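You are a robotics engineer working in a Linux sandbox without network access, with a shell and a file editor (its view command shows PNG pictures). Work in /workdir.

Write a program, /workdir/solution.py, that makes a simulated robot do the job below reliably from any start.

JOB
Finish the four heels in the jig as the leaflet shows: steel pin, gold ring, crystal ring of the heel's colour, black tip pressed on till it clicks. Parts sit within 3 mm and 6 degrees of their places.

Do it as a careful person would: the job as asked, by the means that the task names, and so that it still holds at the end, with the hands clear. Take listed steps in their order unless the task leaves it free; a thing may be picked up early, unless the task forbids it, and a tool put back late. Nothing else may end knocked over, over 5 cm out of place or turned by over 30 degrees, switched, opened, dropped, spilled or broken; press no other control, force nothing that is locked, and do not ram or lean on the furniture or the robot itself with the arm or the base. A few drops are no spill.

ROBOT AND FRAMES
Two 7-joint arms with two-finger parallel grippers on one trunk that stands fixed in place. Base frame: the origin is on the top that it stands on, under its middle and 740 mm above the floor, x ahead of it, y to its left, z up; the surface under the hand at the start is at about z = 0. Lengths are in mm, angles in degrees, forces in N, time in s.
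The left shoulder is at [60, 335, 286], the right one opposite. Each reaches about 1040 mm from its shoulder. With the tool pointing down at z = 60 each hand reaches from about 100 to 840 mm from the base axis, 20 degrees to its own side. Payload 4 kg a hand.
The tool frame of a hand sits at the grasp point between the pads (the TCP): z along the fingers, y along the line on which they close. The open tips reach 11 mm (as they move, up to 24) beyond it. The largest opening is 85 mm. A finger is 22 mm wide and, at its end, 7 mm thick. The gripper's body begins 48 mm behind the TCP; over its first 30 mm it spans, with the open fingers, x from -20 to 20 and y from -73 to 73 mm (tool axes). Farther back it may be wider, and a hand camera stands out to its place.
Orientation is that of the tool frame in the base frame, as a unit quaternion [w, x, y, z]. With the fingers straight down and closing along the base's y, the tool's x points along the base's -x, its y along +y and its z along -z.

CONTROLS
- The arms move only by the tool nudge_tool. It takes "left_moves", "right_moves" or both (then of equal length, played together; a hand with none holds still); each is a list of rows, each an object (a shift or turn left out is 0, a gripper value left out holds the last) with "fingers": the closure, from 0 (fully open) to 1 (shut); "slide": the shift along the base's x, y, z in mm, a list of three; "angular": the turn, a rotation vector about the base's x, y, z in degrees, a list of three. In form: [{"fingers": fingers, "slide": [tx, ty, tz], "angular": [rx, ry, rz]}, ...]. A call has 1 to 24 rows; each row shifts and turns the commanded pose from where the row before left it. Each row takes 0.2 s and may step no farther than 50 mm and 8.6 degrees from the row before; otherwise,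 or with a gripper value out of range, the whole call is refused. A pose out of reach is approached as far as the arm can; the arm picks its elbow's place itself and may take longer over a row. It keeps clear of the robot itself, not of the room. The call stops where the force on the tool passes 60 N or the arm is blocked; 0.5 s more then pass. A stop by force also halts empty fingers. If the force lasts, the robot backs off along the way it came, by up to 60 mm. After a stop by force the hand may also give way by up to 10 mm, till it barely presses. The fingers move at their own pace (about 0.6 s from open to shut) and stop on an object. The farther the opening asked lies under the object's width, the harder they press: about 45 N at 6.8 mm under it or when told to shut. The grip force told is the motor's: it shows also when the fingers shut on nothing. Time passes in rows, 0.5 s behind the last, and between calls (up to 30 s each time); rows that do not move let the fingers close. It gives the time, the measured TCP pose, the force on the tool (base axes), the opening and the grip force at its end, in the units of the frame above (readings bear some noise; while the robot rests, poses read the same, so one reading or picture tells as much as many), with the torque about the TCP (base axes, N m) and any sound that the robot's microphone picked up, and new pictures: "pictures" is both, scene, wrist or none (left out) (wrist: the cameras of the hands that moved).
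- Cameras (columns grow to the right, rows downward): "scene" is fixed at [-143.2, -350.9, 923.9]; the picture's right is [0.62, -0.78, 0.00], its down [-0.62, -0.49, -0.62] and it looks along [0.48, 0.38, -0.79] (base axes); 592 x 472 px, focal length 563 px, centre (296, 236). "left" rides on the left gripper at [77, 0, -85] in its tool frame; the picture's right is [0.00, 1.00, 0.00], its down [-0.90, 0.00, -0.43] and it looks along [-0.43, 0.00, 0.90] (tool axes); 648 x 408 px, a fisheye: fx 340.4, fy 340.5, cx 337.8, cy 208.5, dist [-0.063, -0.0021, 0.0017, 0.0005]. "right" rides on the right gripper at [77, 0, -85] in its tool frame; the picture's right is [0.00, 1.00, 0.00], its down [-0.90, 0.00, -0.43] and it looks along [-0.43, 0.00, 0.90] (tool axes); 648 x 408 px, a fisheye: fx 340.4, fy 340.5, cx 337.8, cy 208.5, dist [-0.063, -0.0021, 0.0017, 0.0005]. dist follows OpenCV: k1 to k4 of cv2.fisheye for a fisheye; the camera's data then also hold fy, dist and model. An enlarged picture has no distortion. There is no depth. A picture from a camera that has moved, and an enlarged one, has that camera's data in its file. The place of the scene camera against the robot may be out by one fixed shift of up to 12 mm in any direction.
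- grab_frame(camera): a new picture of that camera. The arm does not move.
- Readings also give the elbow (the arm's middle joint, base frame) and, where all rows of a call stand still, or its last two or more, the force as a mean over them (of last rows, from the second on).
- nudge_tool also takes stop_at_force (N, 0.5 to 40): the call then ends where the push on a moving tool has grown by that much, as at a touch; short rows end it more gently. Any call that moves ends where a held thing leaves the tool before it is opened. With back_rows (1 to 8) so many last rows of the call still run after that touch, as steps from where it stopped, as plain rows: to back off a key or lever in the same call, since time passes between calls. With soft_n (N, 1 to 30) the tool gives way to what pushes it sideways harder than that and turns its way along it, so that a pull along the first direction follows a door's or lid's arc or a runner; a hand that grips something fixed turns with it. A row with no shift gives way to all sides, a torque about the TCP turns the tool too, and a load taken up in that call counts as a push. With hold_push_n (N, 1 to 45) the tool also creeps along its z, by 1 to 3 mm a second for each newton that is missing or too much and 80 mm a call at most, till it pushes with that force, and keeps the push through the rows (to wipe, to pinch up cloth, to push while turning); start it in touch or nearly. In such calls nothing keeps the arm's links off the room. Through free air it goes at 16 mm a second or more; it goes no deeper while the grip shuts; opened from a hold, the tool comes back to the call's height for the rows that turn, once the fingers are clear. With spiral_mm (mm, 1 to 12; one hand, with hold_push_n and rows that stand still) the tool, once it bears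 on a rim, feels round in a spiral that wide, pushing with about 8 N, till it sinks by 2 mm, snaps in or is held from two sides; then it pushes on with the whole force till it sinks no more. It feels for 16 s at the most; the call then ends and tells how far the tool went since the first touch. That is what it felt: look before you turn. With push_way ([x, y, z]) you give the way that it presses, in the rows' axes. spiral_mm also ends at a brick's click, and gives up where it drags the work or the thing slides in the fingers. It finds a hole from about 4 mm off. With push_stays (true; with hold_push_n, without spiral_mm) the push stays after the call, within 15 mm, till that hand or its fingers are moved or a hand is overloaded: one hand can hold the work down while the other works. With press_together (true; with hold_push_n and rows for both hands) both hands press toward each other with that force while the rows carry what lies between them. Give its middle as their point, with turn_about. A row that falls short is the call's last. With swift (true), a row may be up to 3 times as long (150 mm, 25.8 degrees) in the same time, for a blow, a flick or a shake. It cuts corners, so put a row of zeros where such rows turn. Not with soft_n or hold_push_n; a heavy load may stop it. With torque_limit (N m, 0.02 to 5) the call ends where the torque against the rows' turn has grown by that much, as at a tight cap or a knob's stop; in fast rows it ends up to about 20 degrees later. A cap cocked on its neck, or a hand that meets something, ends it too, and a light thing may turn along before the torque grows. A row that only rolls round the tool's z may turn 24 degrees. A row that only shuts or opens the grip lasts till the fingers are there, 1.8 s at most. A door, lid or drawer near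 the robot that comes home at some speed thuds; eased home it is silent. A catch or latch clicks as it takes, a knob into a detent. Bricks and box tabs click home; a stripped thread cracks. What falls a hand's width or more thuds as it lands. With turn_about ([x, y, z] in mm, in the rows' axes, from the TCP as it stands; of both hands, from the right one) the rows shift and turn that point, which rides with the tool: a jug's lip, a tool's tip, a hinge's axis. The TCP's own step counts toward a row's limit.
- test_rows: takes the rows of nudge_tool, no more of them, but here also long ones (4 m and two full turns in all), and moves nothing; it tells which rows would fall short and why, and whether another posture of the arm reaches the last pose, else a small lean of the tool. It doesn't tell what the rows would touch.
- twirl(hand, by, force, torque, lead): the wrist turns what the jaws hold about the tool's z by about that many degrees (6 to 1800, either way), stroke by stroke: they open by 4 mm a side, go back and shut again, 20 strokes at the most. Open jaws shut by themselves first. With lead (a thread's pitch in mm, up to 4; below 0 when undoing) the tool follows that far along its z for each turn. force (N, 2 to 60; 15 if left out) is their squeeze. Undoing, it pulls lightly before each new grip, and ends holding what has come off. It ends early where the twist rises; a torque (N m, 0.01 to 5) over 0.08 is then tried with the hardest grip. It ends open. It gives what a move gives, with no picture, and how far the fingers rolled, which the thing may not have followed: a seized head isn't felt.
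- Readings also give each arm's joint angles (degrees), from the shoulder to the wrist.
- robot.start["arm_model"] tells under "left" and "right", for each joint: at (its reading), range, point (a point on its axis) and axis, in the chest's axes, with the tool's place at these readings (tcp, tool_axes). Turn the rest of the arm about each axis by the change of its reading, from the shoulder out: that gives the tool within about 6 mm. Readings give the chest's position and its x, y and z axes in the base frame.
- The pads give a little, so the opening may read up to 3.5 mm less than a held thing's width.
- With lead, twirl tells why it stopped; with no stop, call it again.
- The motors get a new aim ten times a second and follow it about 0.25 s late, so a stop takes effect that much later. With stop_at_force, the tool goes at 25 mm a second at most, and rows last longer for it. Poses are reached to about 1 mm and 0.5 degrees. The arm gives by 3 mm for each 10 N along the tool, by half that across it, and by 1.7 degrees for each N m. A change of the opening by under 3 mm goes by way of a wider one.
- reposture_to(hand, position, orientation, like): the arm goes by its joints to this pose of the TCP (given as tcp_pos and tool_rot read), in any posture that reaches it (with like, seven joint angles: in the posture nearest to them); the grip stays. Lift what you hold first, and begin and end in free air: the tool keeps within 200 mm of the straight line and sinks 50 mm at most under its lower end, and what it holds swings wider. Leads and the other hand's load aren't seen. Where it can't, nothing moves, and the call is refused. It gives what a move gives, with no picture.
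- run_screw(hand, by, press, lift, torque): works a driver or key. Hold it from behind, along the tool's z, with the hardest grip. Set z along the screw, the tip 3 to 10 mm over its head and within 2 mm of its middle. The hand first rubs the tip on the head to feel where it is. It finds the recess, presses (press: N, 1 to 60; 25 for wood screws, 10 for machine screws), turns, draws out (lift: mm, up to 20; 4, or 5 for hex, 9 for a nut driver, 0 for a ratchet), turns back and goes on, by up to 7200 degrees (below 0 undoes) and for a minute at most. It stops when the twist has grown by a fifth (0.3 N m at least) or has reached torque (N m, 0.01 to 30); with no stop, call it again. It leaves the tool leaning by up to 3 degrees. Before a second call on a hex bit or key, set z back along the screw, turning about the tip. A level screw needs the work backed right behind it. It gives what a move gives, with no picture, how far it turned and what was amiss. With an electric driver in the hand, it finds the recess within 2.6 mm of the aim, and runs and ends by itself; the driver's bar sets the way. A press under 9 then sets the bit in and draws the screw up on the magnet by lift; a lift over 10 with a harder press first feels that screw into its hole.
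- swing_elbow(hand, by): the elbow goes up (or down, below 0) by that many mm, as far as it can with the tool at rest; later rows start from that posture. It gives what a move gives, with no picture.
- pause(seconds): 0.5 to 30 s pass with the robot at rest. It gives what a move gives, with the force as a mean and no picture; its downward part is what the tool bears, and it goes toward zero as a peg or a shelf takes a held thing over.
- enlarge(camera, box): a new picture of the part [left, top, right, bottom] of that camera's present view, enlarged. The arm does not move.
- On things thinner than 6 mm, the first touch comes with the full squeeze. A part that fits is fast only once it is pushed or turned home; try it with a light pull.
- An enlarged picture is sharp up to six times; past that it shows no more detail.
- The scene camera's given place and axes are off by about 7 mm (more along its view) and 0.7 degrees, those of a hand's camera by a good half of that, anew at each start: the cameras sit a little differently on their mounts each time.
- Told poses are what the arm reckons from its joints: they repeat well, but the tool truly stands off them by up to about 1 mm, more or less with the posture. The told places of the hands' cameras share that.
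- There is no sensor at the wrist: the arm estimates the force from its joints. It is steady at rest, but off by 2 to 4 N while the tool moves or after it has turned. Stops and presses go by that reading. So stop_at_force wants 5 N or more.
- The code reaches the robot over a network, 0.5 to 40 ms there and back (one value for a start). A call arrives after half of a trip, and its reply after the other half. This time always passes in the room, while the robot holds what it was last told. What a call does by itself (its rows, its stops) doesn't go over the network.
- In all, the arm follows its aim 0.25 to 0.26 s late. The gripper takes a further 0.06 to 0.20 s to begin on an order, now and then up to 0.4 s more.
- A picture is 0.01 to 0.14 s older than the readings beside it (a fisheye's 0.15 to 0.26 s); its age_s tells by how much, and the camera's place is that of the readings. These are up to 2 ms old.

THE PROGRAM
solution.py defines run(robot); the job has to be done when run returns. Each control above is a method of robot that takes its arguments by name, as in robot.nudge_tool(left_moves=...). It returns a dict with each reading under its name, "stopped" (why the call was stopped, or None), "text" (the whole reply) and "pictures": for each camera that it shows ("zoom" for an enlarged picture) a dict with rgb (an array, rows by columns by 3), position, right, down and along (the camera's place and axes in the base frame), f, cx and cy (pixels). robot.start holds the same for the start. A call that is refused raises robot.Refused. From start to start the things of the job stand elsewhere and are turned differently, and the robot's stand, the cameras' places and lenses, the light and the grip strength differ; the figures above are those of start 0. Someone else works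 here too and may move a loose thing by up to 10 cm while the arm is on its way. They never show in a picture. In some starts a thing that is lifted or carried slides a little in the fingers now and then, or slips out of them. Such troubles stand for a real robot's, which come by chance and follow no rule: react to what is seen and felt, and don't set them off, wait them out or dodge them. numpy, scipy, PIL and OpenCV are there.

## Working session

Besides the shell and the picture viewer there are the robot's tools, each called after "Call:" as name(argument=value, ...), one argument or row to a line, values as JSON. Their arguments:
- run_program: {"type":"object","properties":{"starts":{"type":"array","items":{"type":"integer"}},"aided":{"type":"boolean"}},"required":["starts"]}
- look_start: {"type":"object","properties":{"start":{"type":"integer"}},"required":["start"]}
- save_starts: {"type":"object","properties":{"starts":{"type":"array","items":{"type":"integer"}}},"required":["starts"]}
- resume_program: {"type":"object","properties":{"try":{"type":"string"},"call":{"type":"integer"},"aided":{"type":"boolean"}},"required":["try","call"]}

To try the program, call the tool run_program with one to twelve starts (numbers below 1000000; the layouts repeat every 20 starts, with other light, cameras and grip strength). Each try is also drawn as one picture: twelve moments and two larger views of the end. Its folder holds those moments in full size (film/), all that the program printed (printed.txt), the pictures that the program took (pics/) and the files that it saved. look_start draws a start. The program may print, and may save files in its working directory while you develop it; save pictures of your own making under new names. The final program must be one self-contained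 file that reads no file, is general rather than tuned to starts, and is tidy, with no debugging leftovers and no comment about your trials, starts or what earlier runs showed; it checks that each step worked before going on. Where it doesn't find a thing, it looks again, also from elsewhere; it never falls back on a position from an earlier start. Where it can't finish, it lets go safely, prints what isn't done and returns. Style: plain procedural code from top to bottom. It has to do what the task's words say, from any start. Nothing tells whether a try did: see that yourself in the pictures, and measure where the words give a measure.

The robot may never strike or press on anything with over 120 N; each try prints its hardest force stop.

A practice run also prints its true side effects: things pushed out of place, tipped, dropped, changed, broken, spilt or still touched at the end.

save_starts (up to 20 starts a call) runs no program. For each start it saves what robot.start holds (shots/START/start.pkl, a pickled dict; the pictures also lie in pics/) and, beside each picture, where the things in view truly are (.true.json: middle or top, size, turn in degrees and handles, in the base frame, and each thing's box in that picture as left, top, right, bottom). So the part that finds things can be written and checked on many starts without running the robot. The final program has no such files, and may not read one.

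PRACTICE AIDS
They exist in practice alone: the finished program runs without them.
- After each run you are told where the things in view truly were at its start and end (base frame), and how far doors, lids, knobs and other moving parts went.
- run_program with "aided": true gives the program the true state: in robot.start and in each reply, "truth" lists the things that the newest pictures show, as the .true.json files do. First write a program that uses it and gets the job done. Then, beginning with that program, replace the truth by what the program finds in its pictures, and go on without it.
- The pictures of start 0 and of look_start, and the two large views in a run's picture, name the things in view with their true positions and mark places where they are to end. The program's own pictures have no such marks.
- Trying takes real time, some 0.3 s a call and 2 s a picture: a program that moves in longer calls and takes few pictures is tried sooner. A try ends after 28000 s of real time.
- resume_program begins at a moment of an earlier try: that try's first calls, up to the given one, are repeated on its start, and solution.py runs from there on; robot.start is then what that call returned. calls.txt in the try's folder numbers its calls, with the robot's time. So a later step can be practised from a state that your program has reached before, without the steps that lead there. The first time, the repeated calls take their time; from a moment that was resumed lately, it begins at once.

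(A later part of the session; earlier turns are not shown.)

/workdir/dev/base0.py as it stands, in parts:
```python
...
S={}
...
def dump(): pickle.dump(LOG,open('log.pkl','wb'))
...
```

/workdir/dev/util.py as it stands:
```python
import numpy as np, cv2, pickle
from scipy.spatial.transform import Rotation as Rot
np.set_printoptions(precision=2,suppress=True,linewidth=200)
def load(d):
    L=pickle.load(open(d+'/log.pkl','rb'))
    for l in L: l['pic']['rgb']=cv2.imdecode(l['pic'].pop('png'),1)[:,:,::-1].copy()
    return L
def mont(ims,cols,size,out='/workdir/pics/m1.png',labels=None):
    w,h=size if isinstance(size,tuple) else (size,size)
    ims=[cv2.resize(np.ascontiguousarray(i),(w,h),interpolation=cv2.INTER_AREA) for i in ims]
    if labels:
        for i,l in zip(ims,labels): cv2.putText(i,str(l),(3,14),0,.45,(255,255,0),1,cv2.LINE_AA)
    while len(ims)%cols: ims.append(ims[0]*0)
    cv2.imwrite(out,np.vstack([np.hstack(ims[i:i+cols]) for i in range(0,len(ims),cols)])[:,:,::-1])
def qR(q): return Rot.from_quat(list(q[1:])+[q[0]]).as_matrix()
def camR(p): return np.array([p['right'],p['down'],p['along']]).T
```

View /workdir/pics/m1.png

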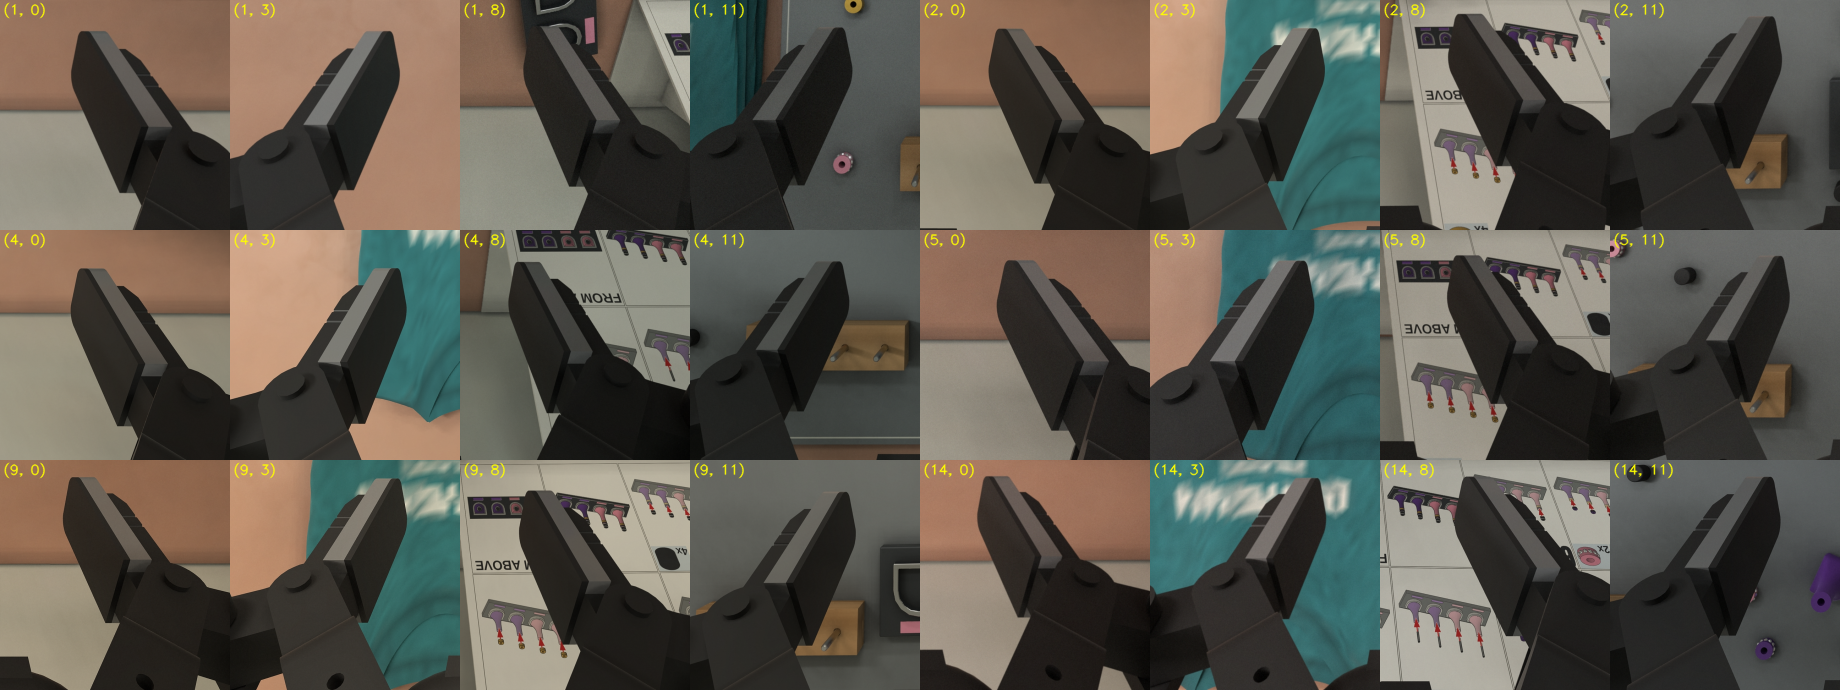

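```bash
cd /workdir/dev; cat > p1_fit.py <<'EOF'
"""Finish four heels in their jig: heel, steel pin, gold ring, crystal ring, black tip.

Every part is found by its colour, measured by fitting its outline to enlarged hand camera
pictures, measured again in the fingers and set into its place with a force stop.
Poses are 4 x 4 matrices in the base frame, lengths are in mm and angles in degrees.
"""
import cv2
import numpy as np
from scipy.ndimage import gaussian_filter1d
from scipy.spatial.transform import Rotation

# ---------------------------------------------------------------- poses

UP = np.array([0.0, 0.0, 1.0])


def frame(position=(0, 0, 0), turn=(0, 0, 0)):
    pose = np.eye(4)
    pose[:3, :3] = Rotation.from_rotvec(np.array(turn, float), degrees=True).as_matrix()
    pose[:3, 3] = position
    return pose


def placed(pose, position):
    """The orientation of pose at another position."""
    result = pose.copy()
    result[:3, 3] = position
    return result


def shifted(pose, shift):
    return placed(pose, pose[:3, 3] + shift)


def inverse(pose):
    return np.linalg.inv(pose)


def apply(pose, points):
    return np.asarray(points, float) @ pose[:3, :3].T + pose[:3, 3]


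def length(vectors):
    return np.linalg.norm(vectors, axis=-1)


def unit(vectors):
    return vectors / (length(vectors)[..., None] + 1e-12)


def angle(a, b):
    return np.degrees(np.arctan2(length(np.cross(a, b)), np.sum(a * b, axis=-1)))


def wrapped(degrees):
    return (degrees + 180) % 360 - 180


def heading(degrees):
    return np.array([np.cos(np.radians(degrees)), np.sin(np.radians(degrees)), 0.0])


def turn_between(start, end):
    return Rotation.from_matrix(end[:3, :3] @ start[:3, :3].T).as_rotvec(degrees=True)


def swing(a, b):
    """The shortest turn that takes the direction a to the direction b."""
    axis = np.cross(a, b)
    if length(axis) < 1e-9:
        axis = np.cross(a, [0.6, 0.8, 0.01])
    return unit(axis) * angle(a, b)


def pointed(pose, axis):
    """The pose, turned the shortest way till its z points along axis."""
    return placed(frame(turn=swing(pose[:3, 2], axis)) @ pose, pose[:3, 3])


# ---------------------------------------------------------------- shapes
# A shape is an array of short edges: middle, run, the normals of the two faces that meet
# there, and in the last row whether the edge also shows when both faces are in view.

def drawn(corners, normal=UP, closed=True, step=1.5):
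    """The edges of a polygon that lies on a face."""
    corners = np.array(corners, float)
    ends = np.roll(corners, -1, axis=0) if closed else corners[1:]
    edges = []
    for a, b in zip(corners, ends):
        count = max(1, round(length(b - a) / step))
        for k in range(count):
            edges.append([a + (b - a) * (k + 0.5) / count, (b - a) / count, normal, normal, (1, 0, 0)])
    return np.array(edges, float)


def circle(radius, z, count=48):
    turns = np.arange(count) * 2 * np.pi / count
    return np.column_stack([radius * np.cos(turns), radius * np.sin(turns), np.full(count, float(z))])


def rectangle(x, y, half_x, half_y, z):
    return [(x + i * half_x, y + j * half_y, z) for i, j in ((-1, -1), (1, -1), (1, 1), (-1, 1))]


def lofted(sections, sharp=()):
    """The edges of a solid through cross-sections along z; those listed in sharp are creases."""
    grid = np.array(sections)
    after = np.roll(grid, -1, axis=1)
    sides = unit(np.cross(after[1:] - grid[:-1], grid[1:] - after[:-1]))
    cap = np.broadcast_to(UP, (1,) + grid.shape[1:])
    faces = np.concatenate([-cap, sides, cap])
    crease = np.zeros(grid.shape)
    crease[list(sharp)] = 1
    around = np.stack([(grid + after) / 2, after - grid, faces[:-1], faces[1:], crease], axis=2)
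    along = np.stack([(grid[1:] + grid[:-1]) / 2, grid[1:] - grid[:-1], sides,
                      np.roll(sides, 1, axis=1), 0 * sides], axis=2)
    return np.concatenate([around.reshape(-1, 5, 3), along.reshape(-1, 5, 3)])


def lathed(profile, sharp=(), count=48):
    return lofted([circle(radius, z, count) for radius, z in profile], sharp)


#SHAPES

# ---------------------------------------------------------------- cameras

def project(view, points):
    local = (np.asarray(points, float) - view["camera"][:3, 3]) @ view["camera"][:3, :3]
    if view["dist"] is None:
        flat = local[..., :2] / np.maximum(local[..., 2:], 1e-3)
    else:
        off = np.arctan2(length(local[..., :2]), local[..., 2])
        bent = off * np.polyval([*view["dist"][::-1], 1], np.minimum(off, 1.5) ** 2)
        flat = unit(local[..., :2]) * bent[..., None]
    return flat * view["f"] + view["centre"]


def rays(view, pixels):
    flat = (np.asarray(pixels, float) - view["centre"]) / view["f"]
    bent = length(flat)
    off = np.arctan(bent)
    if view["dist"] is not None:
        for _ in range(8):
            off = bent / np.polyval([*view["dist"][::-1], 1], off ** 2)
    local = np.concatenate([unit(flat) * np.sin(off)[..., None], np.cos(off)[..., None]], axis=-1)
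    return local @ view["camera"][:3, :3].T


def on_level(view, pixels, z):
    """Where the rays through the pixels meet the height z."""
    way, eye = rays(view, pixels), view["camera"][:3, 3]
    return eye + way * ((z - eye[2]) / np.minimum(way[..., 2], -1e-3))[..., None]


def pixels_per_mm(view, points):
    away = np.asarray(points, float) - view["camera"][:3, 3]
    depth = away @ view["camera"][:3, 2] if view["dist"] is None else length(away)
    return view["f"] / np.maximum(depth, 1)


def crossing(views, pixels, near, pull=1e-4):
    """The point nearest to one ray of each view, drawn lightly toward near."""
    matrix, target = pull * np.eye(3), pull * np.asarray(near, float)
    for view, pixel in zip(views, pixels):
        way = rays(view, pixel)
        across = np.eye(3) - np.outer(way, way)
        matrix, target = matrix + across, target + across @ view["camera"][:3, 3]
    return np.linalg.solve(matrix, target)


def sample(image, pixels):
    pixels = np.asarray(pixels, np.float32)
    grid = pixels.reshape(len(pixels), -1, 2)
    values = cv2.remap(image, grid, None, cv2.INTER_LINEAR, borderMode=cv2.BORDER_REPLICATE)
    return values.reshape(pixels.shape[:-1] + image.shape[2:])


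def finger_reach(opening):
    """How far the finger tips stand beyond the TCP."""
    return np.interp(opening, [0, 18, 35, 50, 70, 85], [24, 24, 23, 21, 16.5, 11])


def in_sight(view, points):
    """Which points are in the picture and not behind a finger."""
    pixels = project(view, points)
    seen = np.all((pixels > 3) & (pixels < np.array(view["rgb"].shape[1::-1]) - 4), axis=-1)
    to_tool = inverse(view["tool"])
    eye, local = apply(to_tool, view["camera"][:3, 3]), apply(to_tool, points)
    half, tip = view["opening"] / 2 + 0.8, finger_reach(view["opening"])
    for low, high in (((-11, half, tip - 38), (10.5, half + 7, tip - 2)),
                      ((-8, half + 6, tip - 45), (8, half + 14, tip - 10)),
                      ((-19, half + 3, tip - 90), (19, half + 32, tip - 38))):
        for side in ((1, 1, 1), (1, -1, 1)):
            ends = (np.array([low, high]) * side - eye) / (local - eye + 1e-9)[..., None, :]
            enter, leave = ends.min(-2).max(-1), ends.max(-2).min(-1)
            seen &= (enter > leave) | (enter > 1)
    return seen


# ---------------------------------------------------------------- fitting outlines

def outline(shape, pose, view):
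    """The edges of a shape that show: points, their pixels, unit normals there and lengths."""
    edges = shape["edges"]
    sight = apply(inverse(pose), view["camera"][:3, 3]) - edges[:, 0]
    first, second = np.sum(sight * edges[:, 2], axis=1) > 0, np.sum(sight * edges[:, 3], axis=1) > 0
    shows = (first != second) | (first & (edges[:, 4, 0] > 0))
    edges, sight = edges[shows], unit(sight[shows])
    if "inside" in shape:
        steps = np.arange(3, 70, 3.0)[:, None, None]
        clear = ~shape["inside"](edges[:, 0] + steps * sight).any(axis=0)
        edges, sight = edges[clear], sight[clear]
    points = apply(pose, edges[:, 0])
    pixels = project(view, points)
    run = unit(project(view, apply(pose, edges[:, 0] + 0.05 * edges[:, 1])) - pixels)
    lengths = length(np.cross(edges[:, 1], sight))
    keep = in_sight(view, points) & (lengths > 0.1)
    return points[keep], pixels[keep], (run[:, ::-1] * (1, -1))[keep], lengths[keep]


def find_edges(view, pixels, normals, reach):
    """How far along each normal the likeliest edge of the picture lies, and how clear it is."""
    steps = np.arange(-np.ceil(reach) - 3, np.ceil(reach) + 3.1, 0.5)
    line = pixels[:, None] + steps[:, None] * normals[:, None]
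    side = (normals[:, ::-1] * (1, -1))[:, None]
    profile = np.mean([sample(view["rgb"], line + k * side) for k in (-2, -1, 0, 1, 2)], axis=0)
    slope = gaussian_filter1d(profile, 2.2, axis=1, order=1, mode="nearest") * 6
    level = gaussian_filter1d(profile, 4, axis=1, mode="nearest") + 25
    size, contrast = length(slope), length(slope / level)
    peak = (size >= np.roll(size, 1, axis=1)) & (size > np.roll(size, -1, axis=1)) & (abs(steps) <= reach)
    merit = peak * contrast ** 2 / (contrast ** 2 + 0.3 ** 2) * np.exp(-0.7 * (steps / reach) ** 2)
    rows, best = np.arange(len(pixels)), merit[:, 1:-1].argmax(axis=1) + 1
    before, here, after = size[rows, best - 1], size[rows, best], size[rows, best + 1]
    fraction = np.clip((after - before) / np.maximum(2 * here - before - after, 1e-6) / 2, -0.5, 0.5)
    clearness = peak[rows, best] * np.clip((contrast[rows, best] - 0.06) / 0.1, 0, 1)
    return steps[best] + 0.5 * fraction, clearness


def refine(shape, pose, views, slack, reaches=(2, 1, 0.5), axes=None):
    """Fit a pose to the edges in the views; returns it and the share of the outline that was seen.

    slack tells how far the pose may be off: three shifts and three turns in the frame axes.
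    """
    axes = pose if axes is None else axes
    start, change, share = inverse(axes) @ pose, np.zeros(6), 0.0
    for reach in reaches:
        rows, gaps, trust, lengths, fine = [], [], [], [], []
        pivot = apply(axes, change[:3])
        for view in views:
            points, pixels, normals, spans = outline(shape, pose, view)
            if len(points) < 4:
                continue
            scale = np.median(pixels_per_mm(view, points))
            offsets, clearness = find_edges(view, pixels, normals, max(2.5, reach * scale))
            ways = [*axes[:3, :3].T] + [np.cross(np.radians(a), points - pivot) for a in axes[:3, :3].T]
            rows.append(np.column_stack([np.sum((project(view, points + 0.01 * way) - pixels) * normals, axis=1)
                                         for way in ways]) * 100 / scale)
            gaps.append(offsets / scale)
            trust.append(clearness)
            lengths.append(spans)
            fine.append(np.full(len(points), max(shape["fine"], 1.2 / scale)))
        if not rows:
            return pose, 0.0
        rows, gaps, trust, lengths, fine = map(np.concatenate, (rows, gaps, trust, lengths, fine))
        stiffness, step = 1 / np.array(slack, float) ** 2, np.zeros(6)
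        for width in (1, 0.7, 0.5, 0.35, 0.25, 0.25):
            miss = (gaps - rows @ step) / np.maximum(reach * width, fine / 2)
            weights = 12 * trust * lengths / (1 + miss ** 2) ** 1.5
            step = np.linalg.solve(rows.T @ (rows * weights[:, None]) + np.diag(stiffness),
                                   rows.T @ (weights * gaps) - stiffness * change)
        change += step
        pose = axes @ frame(change[:3], change[3:]) @ start
        share = np.average(trust * (abs(gaps - rows @ step) < fine), weights=lengths)
    return pose, share


def edge_maps(view, point, gate=None, density=2.5):
    """Coarse maps of how clear the edges are, one for each of eight directions."""
    shrink = min(1.0, density / pixels_per_mm(view, point))
    small = cv2.resize(view["rgb"], None, fx=shrink, fy=shrink, interpolation=cv2.INTER_AREA)
    small = np.log(cv2.GaussianBlur(small, (0, 0), 0.7) + 25)
    across, down = cv2.Sobel(small, -1, 1, 0) / 3, cv2.Sobel(small, -1, 0, 1) / 3
    whole = length(across) ** 2 + length(down) ** 2 + 1e-9
    clear = whole / (whole + 0.15 ** 2)
    if gate is not None:
        near = cv2.resize(gate.astype(np.float32), small.shape[1::-1], interpolation=cv2.INTER_AREA)
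        clear *= 0.25 + 0.75 * cv2.dilate(near, np.ones((7, 7)))
    maps = []
    for way in np.arange(8) * np.pi / 8:
        agrees = length(across * np.cos(way) + down * np.sin(way)) ** 2 / whole
        maps.append(cv2.GaussianBlur((clear * agrees ** 3).astype(np.float32), (0, 0), 0.9))
    return np.array(maps), shrink


def slide_outline(shape, pose, view, maps, shrink, reach):
    """Slide an outline over the edge maps: the best score and its shift in pixels."""
    _, pixels, normals, spans = outline(shape, pose, view)
    if len(pixels) < 4:
        return 0.0, np.zeros(2)
    far = int(reach * pixels_per_mm(view, pose[:3, 3]) * shrink) + 1
    ways = np.round(np.arctan2(normals[:, 1], normals[:, 0]) * 8 / np.pi).astype(int) % 8
    total = np.zeros((2 * far + 1, 2 * far + 1), np.float32)
    for (u, v), way, span in zip(np.round((pixels + 0.5) * shrink - 0.5).astype(int), ways, spans):
        patch = maps[way, max(v - far, 0):v + far + 1, max(u - far, 0):u + far + 1]
        top, left = max(far - v, 0), max(far - u, 0)
        total[top:top + patch.shape[0], left:left + patch.shape[1]] += span * patch
    _, best, _, where = cv2.minMaxLoc(total)
    return best / (spans.sum() + 5), (np.array(where) - far) / shrink


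def search(shape, guesses, views, reach, gates=None, density=2.5):
    """Shift each guessed pose to where its outline matches best; (score, pose), best first."""
    gates = gates or [None] * len(views)
    maps = [edge_maps(view, guesses[0][:3, 3], gate, density) for view, gate in zip(views, gates)]
    found = []
    for guess in guesses:
        slides = [slide_outline(shape, guess, view, *coarse, reach) for view, coarse in zip(views, maps)]
        pixels = [project(view, guess[:3, 3]) + shift for view, (_, shift) in zip(views, slides)]
        found.append((np.mean([score for score, _ in slides]),
                      placed(guess, crossing(views, pixels, guess[:3, 3]))))
    return sorted(found, key=lambda item: -item[0])

EOF
cat >> util.py <<'EOF'
NOM=np.eye(4);NOM[:3,:3]=Rot.from_matrix([[0,-0.9028,-0.43],[1,0,0],[0,-0.43,0.9028]]).as_matrix();NOM[:3,3]=[77,0,-85]
def mkview(l,mount=NOM):
    p=l['pic'];h=l['hand'];tool=np.eye(4);tool[:3,:3]=Rot.from_matrix(camR(p)).as_matrix()@NOM[:3,:3].T;tool[:3,3]=l['r'][h+'_tcp_pos']
    return dict(rgb=p['rgb'].astype(np.float32),camera=tool@mount,tool=tool,f=p['f'],centre=np.array([p['cx'],p['cy']]),dist=p.get('dist'),opening=l['r'][h+'_grip_width'],hand=h)
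def bamount(st):
    x=np.load(f'/workdir/dev/cal{st}.npy');M=NOM.copy();M[:3,:3]=Rot.from_rotvec(x[3:6],degrees=True).as_matrix()@NOM[:3,:3];M[:3,3]+=x[:3];return M
def overlay(S,shape,pose,v,crop=True,gain=1.3,col=(0,255,0)):
    im=np.clip(v['rgb']*gain,0,255).astype(np.uint8).copy()
    _,px,n,_=S.outline(shape,pose,v)
    for p in px: cv2.circle(im,(int(p[0]*16),int(p[1]*16)),16,col,-1,cv2.LINE_AA,4)
    if crop and len(px):
        c=(px.max(0)+px.min(0))/2;r=np.ptp(px,axis=0).max()*.62+10
        im=cv2.getRectSubPix(im,(int(2*r),int(2*r)),tuple(map(float,c)))
    return im
EOF
sed -i 's/for alpha,free in .*/for alpha,free in [(0,0)]:/' a2.py; python3 a2.py >/dev/null
cat > a4.py <<'EOF'
from util import *
import p1_fit as S
from p1_fit import *
def lines(g):
    return [((-11,g[0],-25),(-11,g[0],5)),((11,g[1],-25),(11,g[1],5)),((11,g[2],-25),(11,g[2],-4)),((-5,g[0],g[3]),(5,g[0],g[3])),((11,44,g[4]),(11,49,g[4])),((-11,43,g[5]),(-11,45.5,g[5])),((10.3,43.5,g[6]),(10.3,49,g[6]))]
def shape(g,sides=(1,-1),only=None):
    return dict(edges=np.concatenate([drawn(np.array(l)*(1,s,1),(1,0,-1),False,1.0) for s in sides for k,l in enumerate(lines(g)) if only in(None,k)]),fine=.15)
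g=np.array([42.5,43.3,49.8,11,-27,-27,8.5])
if __name__=='__main__':
  ims=[]
  for st in [0,10,11]:
    L=[l for l in load(f'../runs/007_start{st}') if l['name'] in('fl','fr') and l['hand']=='left']
    M=bamount(st)
    for l in L[:4]:
        v=mkview(l,M);sd=(1,) if l['name']=='fl' else (-1,);out=[]
        for k in range(7):
            P,px,n,_=outline(shape(g,sd,k),v['tool'],dict(v,opening=200));g2=g.copy();g2[k]+=.1
            P2,px2,_,_=outline(shape(g2,sd,k),v['tool'],dict(v,opening=200))
            if len(px)!=len(px2) or not len(px): out.append((np.nan,np.nan));continue
            o,c=find_edges(v,px,n,8);e=g[k]+o/(np.sum((px2-px)*n,1)/.1)
            out.append((np.median(e),np.median(e[len(e)//2:])-np.median(e[:len(e)//2])))
        print(st,l['name'],np.array(out)[:,0],np.array(out)[:4,1])
    ims+=[overlay(S,shape(g),v['tool'],dict(v,opening=200),gain=2)]
  mont(ims,3,500)
EOF
python3 a4.py
```

```text
0 fl [ 42.67  43.2   49.26  10.86 -27.34 -26.91   8.72] [ 0.01  0.1   0.   -0.  ]
0 fr [ 42.69  42.66  49.28  10.89 -26.65 -27.21   8.93] [-0.01 -0.   -0.01 -0.  ]
0 fl [ 42.68  42.66  49.26  10.85 -27.25 -26.87   8.76] [ 0. -0.  0. -0.]
0 fr [ 42.69  42.66  49.28  10.89 -27.04 -26.98   8.85] [-0.   -0.01 -0.01  0.11]
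10 fl [ 42.52  44.04  49.08  10.85 -26.61 -26.53   8.5 ] [0.03 0.04 0.03 0.01]
10 fr [ 42.77  42.76  49.38  10.35 -26.55 -26.47   8.66] [-0.02 -0.01 -0.   -0.01]
10 fl [ 42.53  44.05  49.09  10.82 -26.61 -26.53   8.49] [0.03 0.03 0.03 0.01]
10 fr [ 42.79  42.78  49.37  10.36 -26.52 -26.43   8.57] [-0.01  0.09 -0.   -0.02]
11 fl [ 42.69  44.21  49.21  10.37 -26.76 -26.62   8.39] [-0.    1.58  0.   -0.01]
11 fr [ 42.39  43.93  48.93  10.8  -26.92 -26.79   8.17] [ 0.04  0.04 -0.56 -0.01]
11 fl [ 42.7   44.21  49.21  10.39 -26.76 -26.62   8.29] [0.   1.58 0.   0.03]
11 fr [ 42.4   43.94  48.93  10.78 -26.92 -26.78   8.12] [ 0.03  0.03 -0.28 -0.03]
```

View /workdir/pics/m1.png

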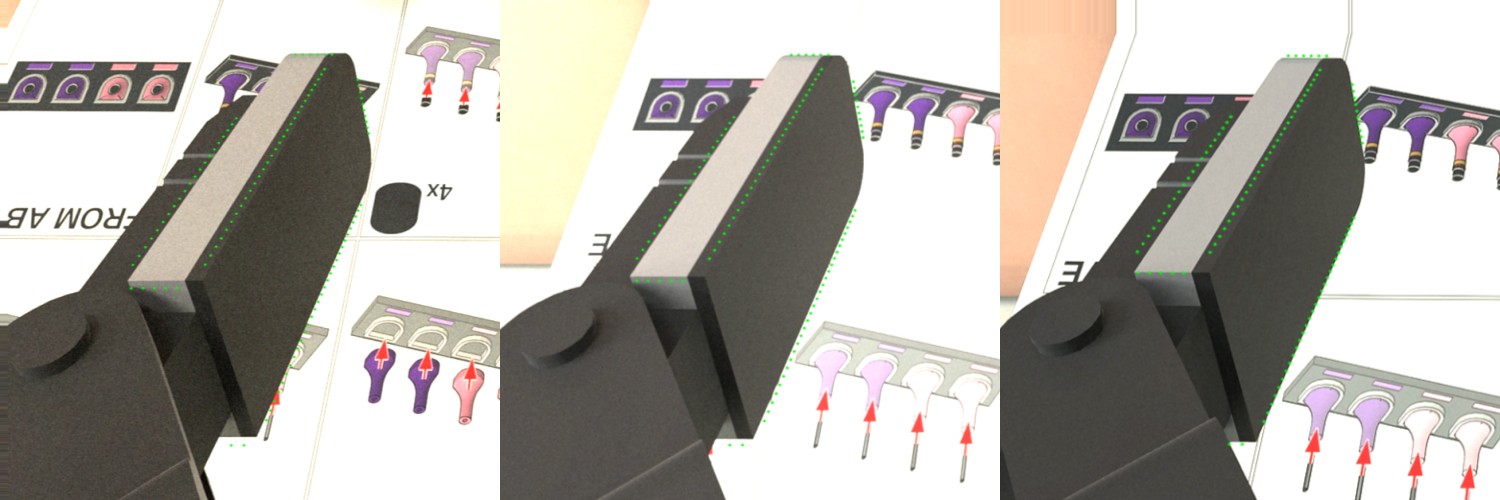

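```bash
cd /workdir/dev; cat > a5.py <<'EOF'
from a4 import *
import glob,time
g=np.array([42.65,44.07,49.2,10.85,-26.65,-26.6,8.5])
SH=shape(g)
def cal(vs):
    tool=vs[0]['tool'];mids=[np.array([0,s*45,-9.]) for s in(1,-1)];pix=[]
    for v,s,m in zip(vs,(1,-1),mids):
        sh=shape(g,(s,));sh['edges'][:,0]-=m
        sc,pose=search(sh,[tool@frame(m+k*unit(m-NOM[:3,3])) for k in(-9,-6,-3,0,3,6,9)],[v],13,density=4)[0]
        pix.append(pose[:3,3]-apply(tool,m))
    pose,share=refine(SH,shifted(tool,np.mean(pix,0)),vs,[5,5,5,1,1,1],(1,.7,.5,.3,.3))
    return inverse(pose)@vs[0]['camera'],share
def d(M): return np.r_[M[:3,3]-NOM[:3,3],turn_between(NOM,M)]
if __name__=='__main__':
 for st in [0,10,11,1,2,4,5,9,14,15,18,19]:
    L=[l for l in load(f'../runs/007_start{st}') if l['name'] in('fl','fr')]
    R=[cal([dict(mkview(l),opening=300) for l in L[i:i+2]]) for i in range(0,12,2)]
    D=np.array([d(M) for M,s in R])
    print(st,np.array([s for M,s in R]),'R',D[0],'L',np.median(D[2:],0),'spread',np.maximum(np.ptp(D[2:],axis=0),abs(D[1]-D[0])))
    if st in(0,10,11): print('   BA',d(bamount(st)))
    pickle.dump(dict(right=R[0][0],left=max(R[2:],key=lambda r:r[1])[0]),open(f'mount{st}.pkl','wb'))
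EOF
time python3 a5.py
```

```text
0 [0.99 0.99 0.99 0.99 1.   0.97] R [-2.03  3.12  5.43 -0.19  0.23  0.42] L [-5.2  -1.65  6.38 -0.2  -0.2   0.15] spread [0.12 0.14 0.12 0.04 0.11 0.05]
   BA [-5.06 -1.68  6.72 -0.22 -0.23  0.16]
10 [1.   0.98 0.96 0.27 0.99 0.97] R [-3.42  0.15 -1.64  0.31 -0.01  0.15] L [-3.08 -2.05  0.87  0.13  0.08 -0.11] spread [0.06 1.43 0.23 0.05 0.12 0.08]
   BA [-3.17 -2.44  0.82  0.05  0.18 -0.15]
11 [0.1  0.11 0.99 0.55 0.58 0.53] R [ 3.19  2.06 -2.67 -0.12  0.14  0.09] L [ 0.74  1.25 -8.08  0.56 -0.66  0.09] spread [1.49 2.36 0.92 0.52 0.34 0.51]
   BA [-0.88 -0.28 -7.38  0.28 -0.36 -0.22]
1 [1.   0.99 1.   0.99 0.98 0.91] R [-0.11 -0.84  1.01  0.29  0.27  0.07] L [-0.88  1.66  0.64  0.17  0.05  0.24] spread [0.11 0.07 0.13 0.02 0.11 0.02]
2 [0.52 0.99 0.53 0.52 0.6  0.91] R [ 3.48 -0.01 -2.42  0.52 -0.48  0.29] L [-1.06 -0.22 -3.34 -0.02 -0.42  0.48] spread [1.49 2.08 0.83 0.47 0.32 0.44]
4 [0.52 0.92 0.55 0.97 0.97 0.98] R [ 6.13 -0.22 -0.88  0.6  -0.47  0.46] L [ 4.03  3.33 -3.43 -0.1  -0.03 -0.33] spread [1.81 2.05 0.63 0.4  0.51 0.45]
5 [0.55 0.42 0.4  0.51 0.57 0.98] R [-4.06 -1.62  5.31 -0.17  0.53 -0.11] L [ 4.15 -0.85 -6.03  0.35 -0.19  0.29] spread [1.95 1.95 0.78 0.42 0.46 0.38]
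9 [1.   0.46 0.56 0.97 0.98 0.46] R [ 0.86 -1.3  -6.89 -0.02  0.13  0.12] L [ 3.42 -0.65 -2.07 -0.55 -0.2  -0.23] spread [1.74 2.16 0.67 0.43 0.53 0.48]
14 [0.97 0.96 0.99 0.96 0.96 0.98] R [ 2.57 -1.59 -8.61 -0.56 -0.2  -0.08] L [-4.22 -3.01  0.66 -0.26 -0.08 -0.24] spread [0.15 0.28 0.13 0.06 0.11 0.11]
15 [0.99 0.6  0.56 0.6  0.99 0.54] R [ 2.6   3.11 -9.42 -0.09 -0.3   0.07] L [ 3.74  2.09 -0.3  -0.41 -0.63 -0.61] spread [1.78 2.48 0.68 0.54 0.54 0.58]
18 [0.53 0.99 0.98 0.97 1.   1.  ] R [-1.3  -0.88  5.56  0.16  0.41 -0.26] L [-2.87 -1.    2.61  0.34 -0.3  -0.16] spread [0.95 0.29 0.09 0.02 0.37 0.04]
19 [0.99 0.99 0.99 0.97 0.99 0.96] R [ 3.1  -2.73 -7.02 -0.03 -0.39 -0.33] L [-2.13  0.44  2.77 -0.22 -0.23 -0.22] spread [0.08 0.2  0.07 0.04 0.06 0.07]
real	0m12.911s
user	0m12.489s
sys	0m0.207s
```

```bash
cd /workdir/dev; cat > a6.py <<'EOF'
from util import *
import p1_fit as S, json
from p1_fit import *
MT=pickle.load(open('mount0.pkl','rb'))
def pv(n,h):
    p=json.load(open(f'../runs/003_start0/pics/{n}_zoom.json'));C=np.eye(4);C[:3,:3]=Rot.from_matrix(camR(p)).as_matrix();C[:3,3]=p['position']
    tool=C@inverse(NOM)
    return dict(rgb=cv2.imread(f'../runs/003_start0/pics/{n}_zoom.png')[:,:,::-1].astype(np.float32),camera=tool@MT[h],tool=tool,f=p['f'],centre=np.array([p['cx'],p['cy']]),dist=None,opening=85)
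if __name__=='__main__':
    top,side=pv('011','left'),pv('013','left')
    for r,hr in[(8.5,3.3),(9,3.3),(9,3.4),(9.2,3.3)]:
        face=dict(edges=np.concatenate([drawn(circle(r,0)),drawn(circle(hr,0))]),fine=.1)
        sc,p=search(face,[frame([411,384,74])],[top,side],6)[0]
        p,sh=refine(face,p,[top,side],[5,5,5,.1,.1,.01]);print(r,hr,sc,sh,p[:3,3],[refine(face,p,[v],[5,5,5,.1,.1,.01])[0][:3,3] for v in(top,side)])
    H=frame(p[:3,3]-[0,0,65],[0,0,-148])
    def contour(v):
        m=(cv2.GaussianBlur(v['rgb'][...,0]/(v['rgb'][...,1]+1),(0,0),1)>1.27).astype(np.uint8)
        return max(cv2.findContours(m,0,1)[0],key=cv2.contourArea)[:,0].astype(float)
    c=contour(top);P=apply(inverse(H),on_level(top,c,H[2,3]+8))
    A=cv2.approxPolyDP(P[:,:2].astype(np.float32),.15,True)[:,0];print(' '.join('(%.1f,%.1f)'%tuple(a) for a in A))
    pickle.dump((H,contour(top),contour(side)),open('heelc.pkl','wb'))
    c=contour(side);e=apply(inverse(H),side['camera'][:3,3]);w=rays(side,c)@H[:3,:3];n=unit(np.r_[e[:2],0]);t=np.cross(UP,n)
    print('eye dir',n)
    for z in range(0,66,4):
        Q=e+w*((z-e[2])/w[:,2])[:,None];r=length(Q[:,:2]);sg=Q@t
        print(z,'%.2f %.2f'%(r[sg>0].min(),r[sg<0].min()),end=' | ')
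EOF
python3 a6.py
```

```text
8.5 3.3 0.5672914348634399 0.3596239417980469 [411.63 384.38  74.51] [array([411.58, 384.16,  79.52]), array([406.99, 384.49,  77.64])]
9 3.3 0.58949476032348 0.4687933130007268 [411.35 384.19  74.56] [array([411.43, 384.05,  71.37]), array([414.1 , 384.43,  72.67])]
9 3.4 0.5839263186542312 0.45783595670860994 [411.32 384.21  74.58] [array([411.44, 384.07,  71.02]), array([414.2 , 384.43,  72.6 ])]
9.2 3.3 0.556780832233599 0.2960194471722803 [411.15 384.05  74.65] [array([411.38, 384.02,  68.11]), array([416.86, 384.41,  70.74])]
(13.1,-16.8) (15.6,-14.1) (18.2,-10.0) (19.1,-7.0) (19.8,-3.1) (20.1,-0.7) (20.0,15.6) (18.1,18.2) (17.8,18.4) (-3.8,18.4) (-18.2,18.2) (-18.6,18.0) (-20.2,15.6) (-20.4,14.9) (-20.3,-2.1) (-19.0,-8.1) (-18.3,-10.3) (-14.3,-15.9) (-13.2,-16.9) (-8.4,-20.1) (-5.6,-21.0) (0.1,-22.1) (8.2,-20.1)
eye dir [ 0.84 -0.54  0.  ]
0 19.59 20.45 | 4 21.62 21.83 | 8 19.45 21.61 | 12 17.36 19.30 | 16 15.46 16.82 | 20 13.68 14.80 | 24 12.21 13.05 | 28 10.89 11.64 | 32 9.84 10.54 | 36 9.06 9.73 | 40 8.56 9.27 | 44 8.42 8.99 | 48 8.28 9.02 | 52 8.29 9.04 | 56 8.29 9.06 | 60 8.29 9.08 | 64 8.32 9.09 | 
```

```bash
cd /workdir/dev; cat > a7.py <<'EOF'
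from a6 import *
L=load('../runs/006_start0');V=[mkview(l,MT['left']) for l in L]
print([(i,l['name']) for i,l in enumerate(L) if l['name']=='pre' or 'hover' in l['name']])
def ring(r,hr,h): return dict(edges=np.concatenate([lathed([(r,z) for z in np.linspace(0,h,5)],(0,4)),drawn(circle(hr,h,24))]),fine=.06)
def tip(r,f,h): return dict(edges=lathed([(r,z) for z in np.linspace(0,h-f,6)]+[(r-f+f*np.cos(a),h-f+f*np.sin(a)) for a in np.radians([30,60,90])]),fine=.06)
def pin(r,f,h): return dict(edges=lathed([(r,z) for z in np.linspace(24,h-f,12)]+[(r-f+f*np.cos(a),h-f+f*np.sin(a)) for a in np.radians([30,60,90])],count=24)[24:],fine=.06)
from scipy.optimize import least_squares
def fitdims(fn,g,pose,vs,free):
    g=np.array(g,float)
    sc,pose=search(fn(*g),[pose],vs,8)[0]
    for it in range(4):
        pose,sh=refine(fn(*g),pose,vs,[5,5,5 if len(vs)>1 else .01,.01,.01,.01],(1,.5))
        if len(vs)==1: pose[:3,3]=on_level(vs[0],project(vs[0],pose[:3,3]),Z)
        E=[]
        for v in vs:
            P,px,n,_=outline(fn(*g),pose,v);s=np.median(pixels_per_mm(v,P));o,c=find_edges(v,px,n,.6*s);E.append((v,(px+o[:,None]*n)[c>.8],n[c>.8],s))
        def res(x):
            g2=g.copy();g2[free]+=x[3:];p=shifted(pose,x[:3]*[1,1,len(vs)>1]);out=[]
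            for v,e,ne,s in E:
                _,px,n,_=outline(fn(*g2),p,v);k=length(e[:,None]-px).argmin(1);out.append(np.sum((e-px[k])*n[k],1)/s)
            return np.concatenate(out)
        s=least_squares(res,np.zeros(3+len(free)),loss='cauchy',f_scale=.08,max_nfev=6);g[free]+=s.x[3:];pose=shifted(pose,s.x[:3]*[1,1,len(vs)>1])
    print(fn.__name__,g,pose[:3,3],'%.2f %.3f'%(sh,np.median(abs(s.fun))));ims.extend(overlay(S,fn(*g),pose,v,gain=2 if fn==tip else 1) for v in vs[-1:])
ims=[];two=[pv('022','right'),pv('024','right')];Z=9
pre=[i for i,l in enumerate(L) if l['name']=='pre']
for p in [(356,85),(303,53),(306,-3)]: fitdims(ring,[8.8,3.4,8],frame([*p,9]),two,[0,1,2])
for k in (2,3,7,8): fitdims(ring,[8.8,3.4,8],frame([*V[pre[k]]['tool'][:2,3],9]),[V[pre[k]]],[0,1,2])
fitdims(tip,[8.8,1,12],frame([301,98,9]),two,[0,2])
for k in (4,9): fitdims(tip,[8.8,1,12],frame([*V[pre[k]]['tool'][:2,3],9]),[V[pre[k]]],[0,2])
Z=15
fitdims(pin,[3,1.2,47],frame([480,-185,15]),[pv('017','right'),pv('019','right')],[0,1])
for k in (1,6): fitdims(pin,[3,1.2,47],frame([*V[pre[k]]['tool'][:2,3],15]),[V[pre[k]]],[0])
ims.append(pv('019','right')['rgb'].astype(np.uint8))
ims.append(V[5]['rgb'][130:520,130:520].astype(np.uint8))
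mont(ims,5,340)
v=pv('017','right');print('block top', [on_level(v,[648-327,648-(1018-648)],z) for z in(29,31,33,35)])
EOF
time python3 a7.py
```

```text
[(0, 'pre'), (1, 'heel hover'), (4, 'pre'), (5, 'pin hover'), (8, 'pre'), (9, 'gold hover'), (12, 'pre'), (13, 'crystal hover'), (16, 'pre'), (17, 'tip hover'), (21, 'pre'), (22, 'heel hover'), (25, 'pre'), (26, 'pin hover'), (29, 'pre'), (30, 'gold hover'), (33, 'pre'), (34, 'crystal hover'), (37, 'pre'), (38, 'tip hover')]
ring [9.15 3.35 7.92] [354.28  89.46   9.08] 0.57 0.031
ring [9.04 3.42 8.01] [302.76  54.38   7.92] 0.54 0.022
ring [8.71 3.31 7.17] [304.67   1.83   9.81] 0.52 0.034
ring [9.23 3.45 8.04] [354.91  84.89   9.  ] 0.98 0.012
ring [8.83 3.43 8.06] [301.91  52.86   9.  ] 0.91 0.009
ring [9.23 3.44 8.05] [270.48 146.82   9.  ] 0.98 0.011
ring [8.82 3.44 8.07] [305.58  -2.9    9.  ] 0.83 0.014
tip [ 9.    1.   12.14] [300.89 100.09   6.45] 0.61 0.020
tip [ 8.81  1.   11.85] [302.04  96.98   9.  ] 1.00 0.012
tip [ 8.8   1.   11.83] [362.79 -37.03   9.  ] 1.00 0.010
pin [ 2.93 -0.   47.  ] [ 479.98 -184.15    8.81] 0.40 0.110
pin [ 3.   1.2 47. ] [ 479.81 -145.09   15.  ] 0.97 0.015
pin [ 2.99  1.2  47.  ] [ 478.31 -184.7    15.  ] 1.00 0.012
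block top [array([ 479.13, -182.63,   29.  ]), array([ 476.94, -182.62,   31.  ]), array([ 474.75, -182.61,   33.  ]), array([ 472.56, -182.61,   35.  ])]
real	0m8.719s
user	0m6.575s
sys	0m0.472s
```

View /workdir/pics/m1.png

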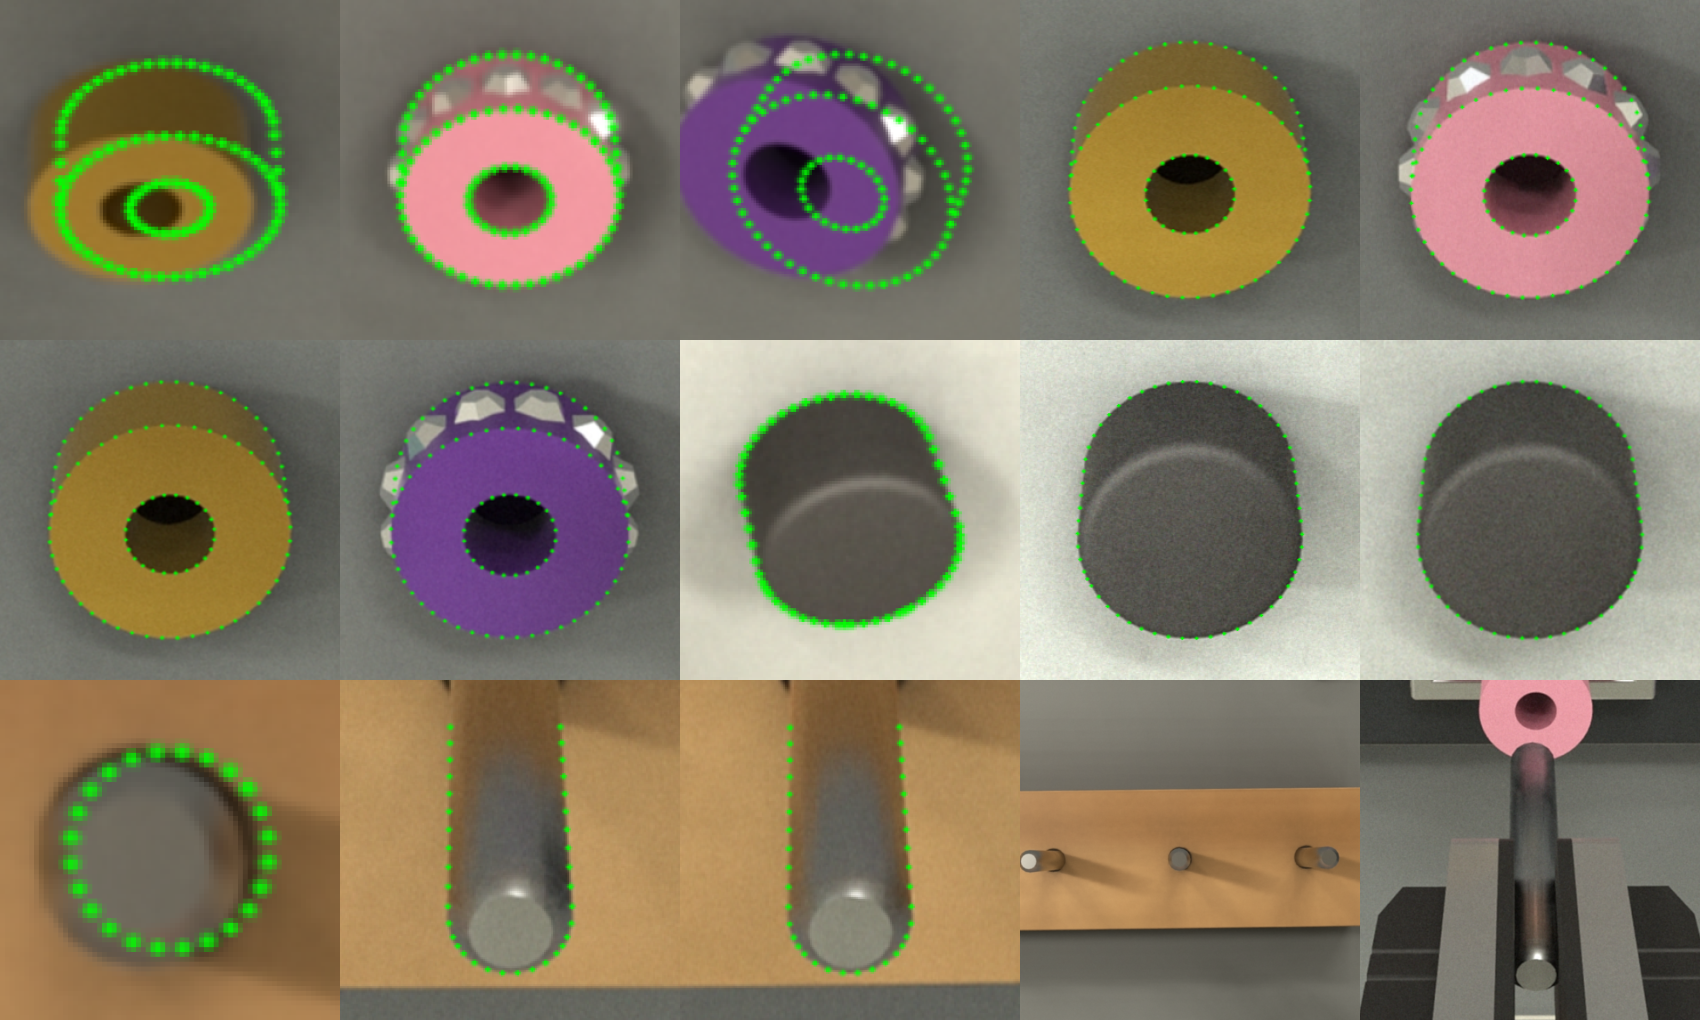

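```bash
cd /workdir/dev
cat > a8.py <<'EOF'
from util import *
import p1_fit as S
from p1_fit import *
ST=[0,1,2,4,5,9,10,11,14,15,18,19]
def survey(st):
    MT=pickle.load(open(f'mount{st}.pkl','rb'));L=[l for l in load(f'../runs/007_start{st}') if l['name']=='survey']
    return [mkview(l,MT[l['hand']]) for l in L],L[0]['truth']
if __name__=='__main__':
  C={};ims=[]
  for st in ST:
    V,T=survey(st)
    X,Y=np.meshgrid(np.arange(750,-50,-2.),np.arange(1000,-550,-2.),indexing='ij');P=np.stack([X,Y,X*0+9],-1)
    best=np.full(X.shape,1e9);M=np.zeros(X.shape+(3,))
    G=[]
    for v in V:
        c=length(P[...,:2]-v['camera'][:2,3]);ok=in_sight(v,P)&(c<best);M[ok]=sample(v['rgb'],project(v,P))[ok];best[ok]=c[ok]
        hsv=cv2.cvtColor(v['rgb']/255,cv2.COLOR_RGB2HSV)[:260];g=np.median(v['rgb'][:260][(hsv[...,1]<.2)&(hsv[...,2]>.2)],0);G.append(g)
        im=v['rgb']/g*g.mean()
        pins=np.mean([t['centre'] for t in T if 'pin' in t['name']],0)
        for t in T+[dict(name='wood',centre=pins-[8,0,14]),dict(name='table',centre=[130,-200,0]),dict(name='table',centre=[120,200,0]),dict(name='mat',centre=pins-[70,0,30])]:
            if 'pin' in t['name'] or 'jig' in t['name']: continue
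            Q=np.array(t['centre'])+circle(6,4,12)
            if in_sight(v,Q).all() and length(Q[0,:2]-v['camera'][:2,3])<300:
                c=np.median(sample(im.astype(np.float32),project(v,Q)),0);h=cv2.cvtColor((c/255)[None,None].astype(np.float32),cv2.COLOR_RGB2HSV)[0,0]
                C.setdefault(t['name'],[]).append([(h[0]+120)%360-120,h[1],h[2]*255/g.mean()])
    G=np.array(G);print(st,G.mean(1).round(),(G[:,0]/G[:,2]))
    if st in(1,2,4,18): ims.append(M.astype(np.uint8))
  for k,c in C.items(): print(k,len(c),*np.percentile(c,[0,3,50,97,100],axis=0).T)
  mont(ims,2,(930,480))
EOF
time python3 a8.py
```

```text
0 [136. 136.  97. 108. 122. 111. 112. 117. 126. 118.] [1.11 1.11 1.11 1.1  1.08 1.08 1.07 1.08 1.11 1.12]
1 [93. 89. 85. 82. 85. 81. 85. 87. 82. 90.] [0.99 1.03 0.98 0.98 0.99 0.99 0.98 0.99 1.   1.03]
2 [102. 101.  88.  96.  94. 102.  93.  93.  99.  99.] [1.04 1.04 1.02 1.03 1.03 1.01 1.02 1.04 1.04 1.05]
4 [ 97. 101.  81.  98.  89.  85.  89.  87. 104.  91.] [1.02 1.03 0.98 0.99 0.98 0.98 0.98 0.98 1.03 1.03]
5 [ 81.  89.  84.  96.  93.  93.  88.  97. 100.  94.] [0.99 1.   1.02 1.03 1.03 1.01 1.01 1.03 0.99 1.  ]
9 [75. 80. 75. 77. 72. 75. 74. 82. 83. 88.] [1.11 1.11 1.07 1.07 1.07 1.06 1.06 1.08 1.13 1.11]
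10 [107.  98. 120. 130. 134. 130. 125. 137. 103. 110.] [1.04 1.04 1.01 1.01 0.99 0.98 0.98 1.01 1.04 1.04]
11 [100.  87. 109. 114. 102. 107. 107. 111.  97.  88.] [0.95 0.98 0.98 0.97 0.97 0.96 0.96 0.98 0.96 0.96]
14 [ 84.  85.  90.  95.  94.  91.  93. 101.  85.  85.] [1.06 1.07 0.98 0.98 0.99 0.98 0.98 1.01 1.06 1.07]
15 [113. 115. 115. 115. 129. 112. 112. 130. 119. 108.] [0.98 1.01 1.04 1.04 1.03 1.02 1.01 1.03 0.99 1.02]
18 [ 89.  83. 102.  91.  97. 101. 104. 107.  85.  85.] [0.98 0.99 0.9  0.9  0.91 0.9  0.89 0.96 0.98 0.99]
19 [106. 118. 102. 118. 105.  95. 105. 101. 124. 113.] [0.97 1.01 0.99 1.   0.99 0.98 0.97 1.01 0.98 1.02]
purple crystal ring 44 [-94.58 -91.76 -87.19 -79.98 -52.89] [0.05 0.23 0.5  0.57 0.57] [0.84 0.92 1.09 1.57 2.02]
gold ring 148 [-46.73  35.41  39.68  50.17 229.93] [0.02 0.08 0.62 0.66 0.69] [0.42 0.91 1.25 2.73 3.06]
table 36 [ 17.18  17.29  19.38  21.26 203.19] [0.11 0.28 0.34 0.37 0.37] [0.75 1.46 1.65 1.8  1.85]
purple heel 67 [-90.83 -89.41 -87.4  -80.73 -75.06] [0.44 0.46 0.56 0.61 0.62] [0.62 0.66 0.93 1.17 1.21]
wood 40 [-98.31 -95.67 176.17 228.66 234.83] [0.   0.   0.02 0.07 0.12] [0.38 0.39 0.92 1.18 1.21]
mat 44 [-119.33 -110.31  171.25  235.89  237.9 ] [0.   0.   0.01 0.36 0.49] [0.75 0.84 1.02 1.18 1.21]
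real	1m55.943s
user	1m38.031s
sys	0m1.875s
```

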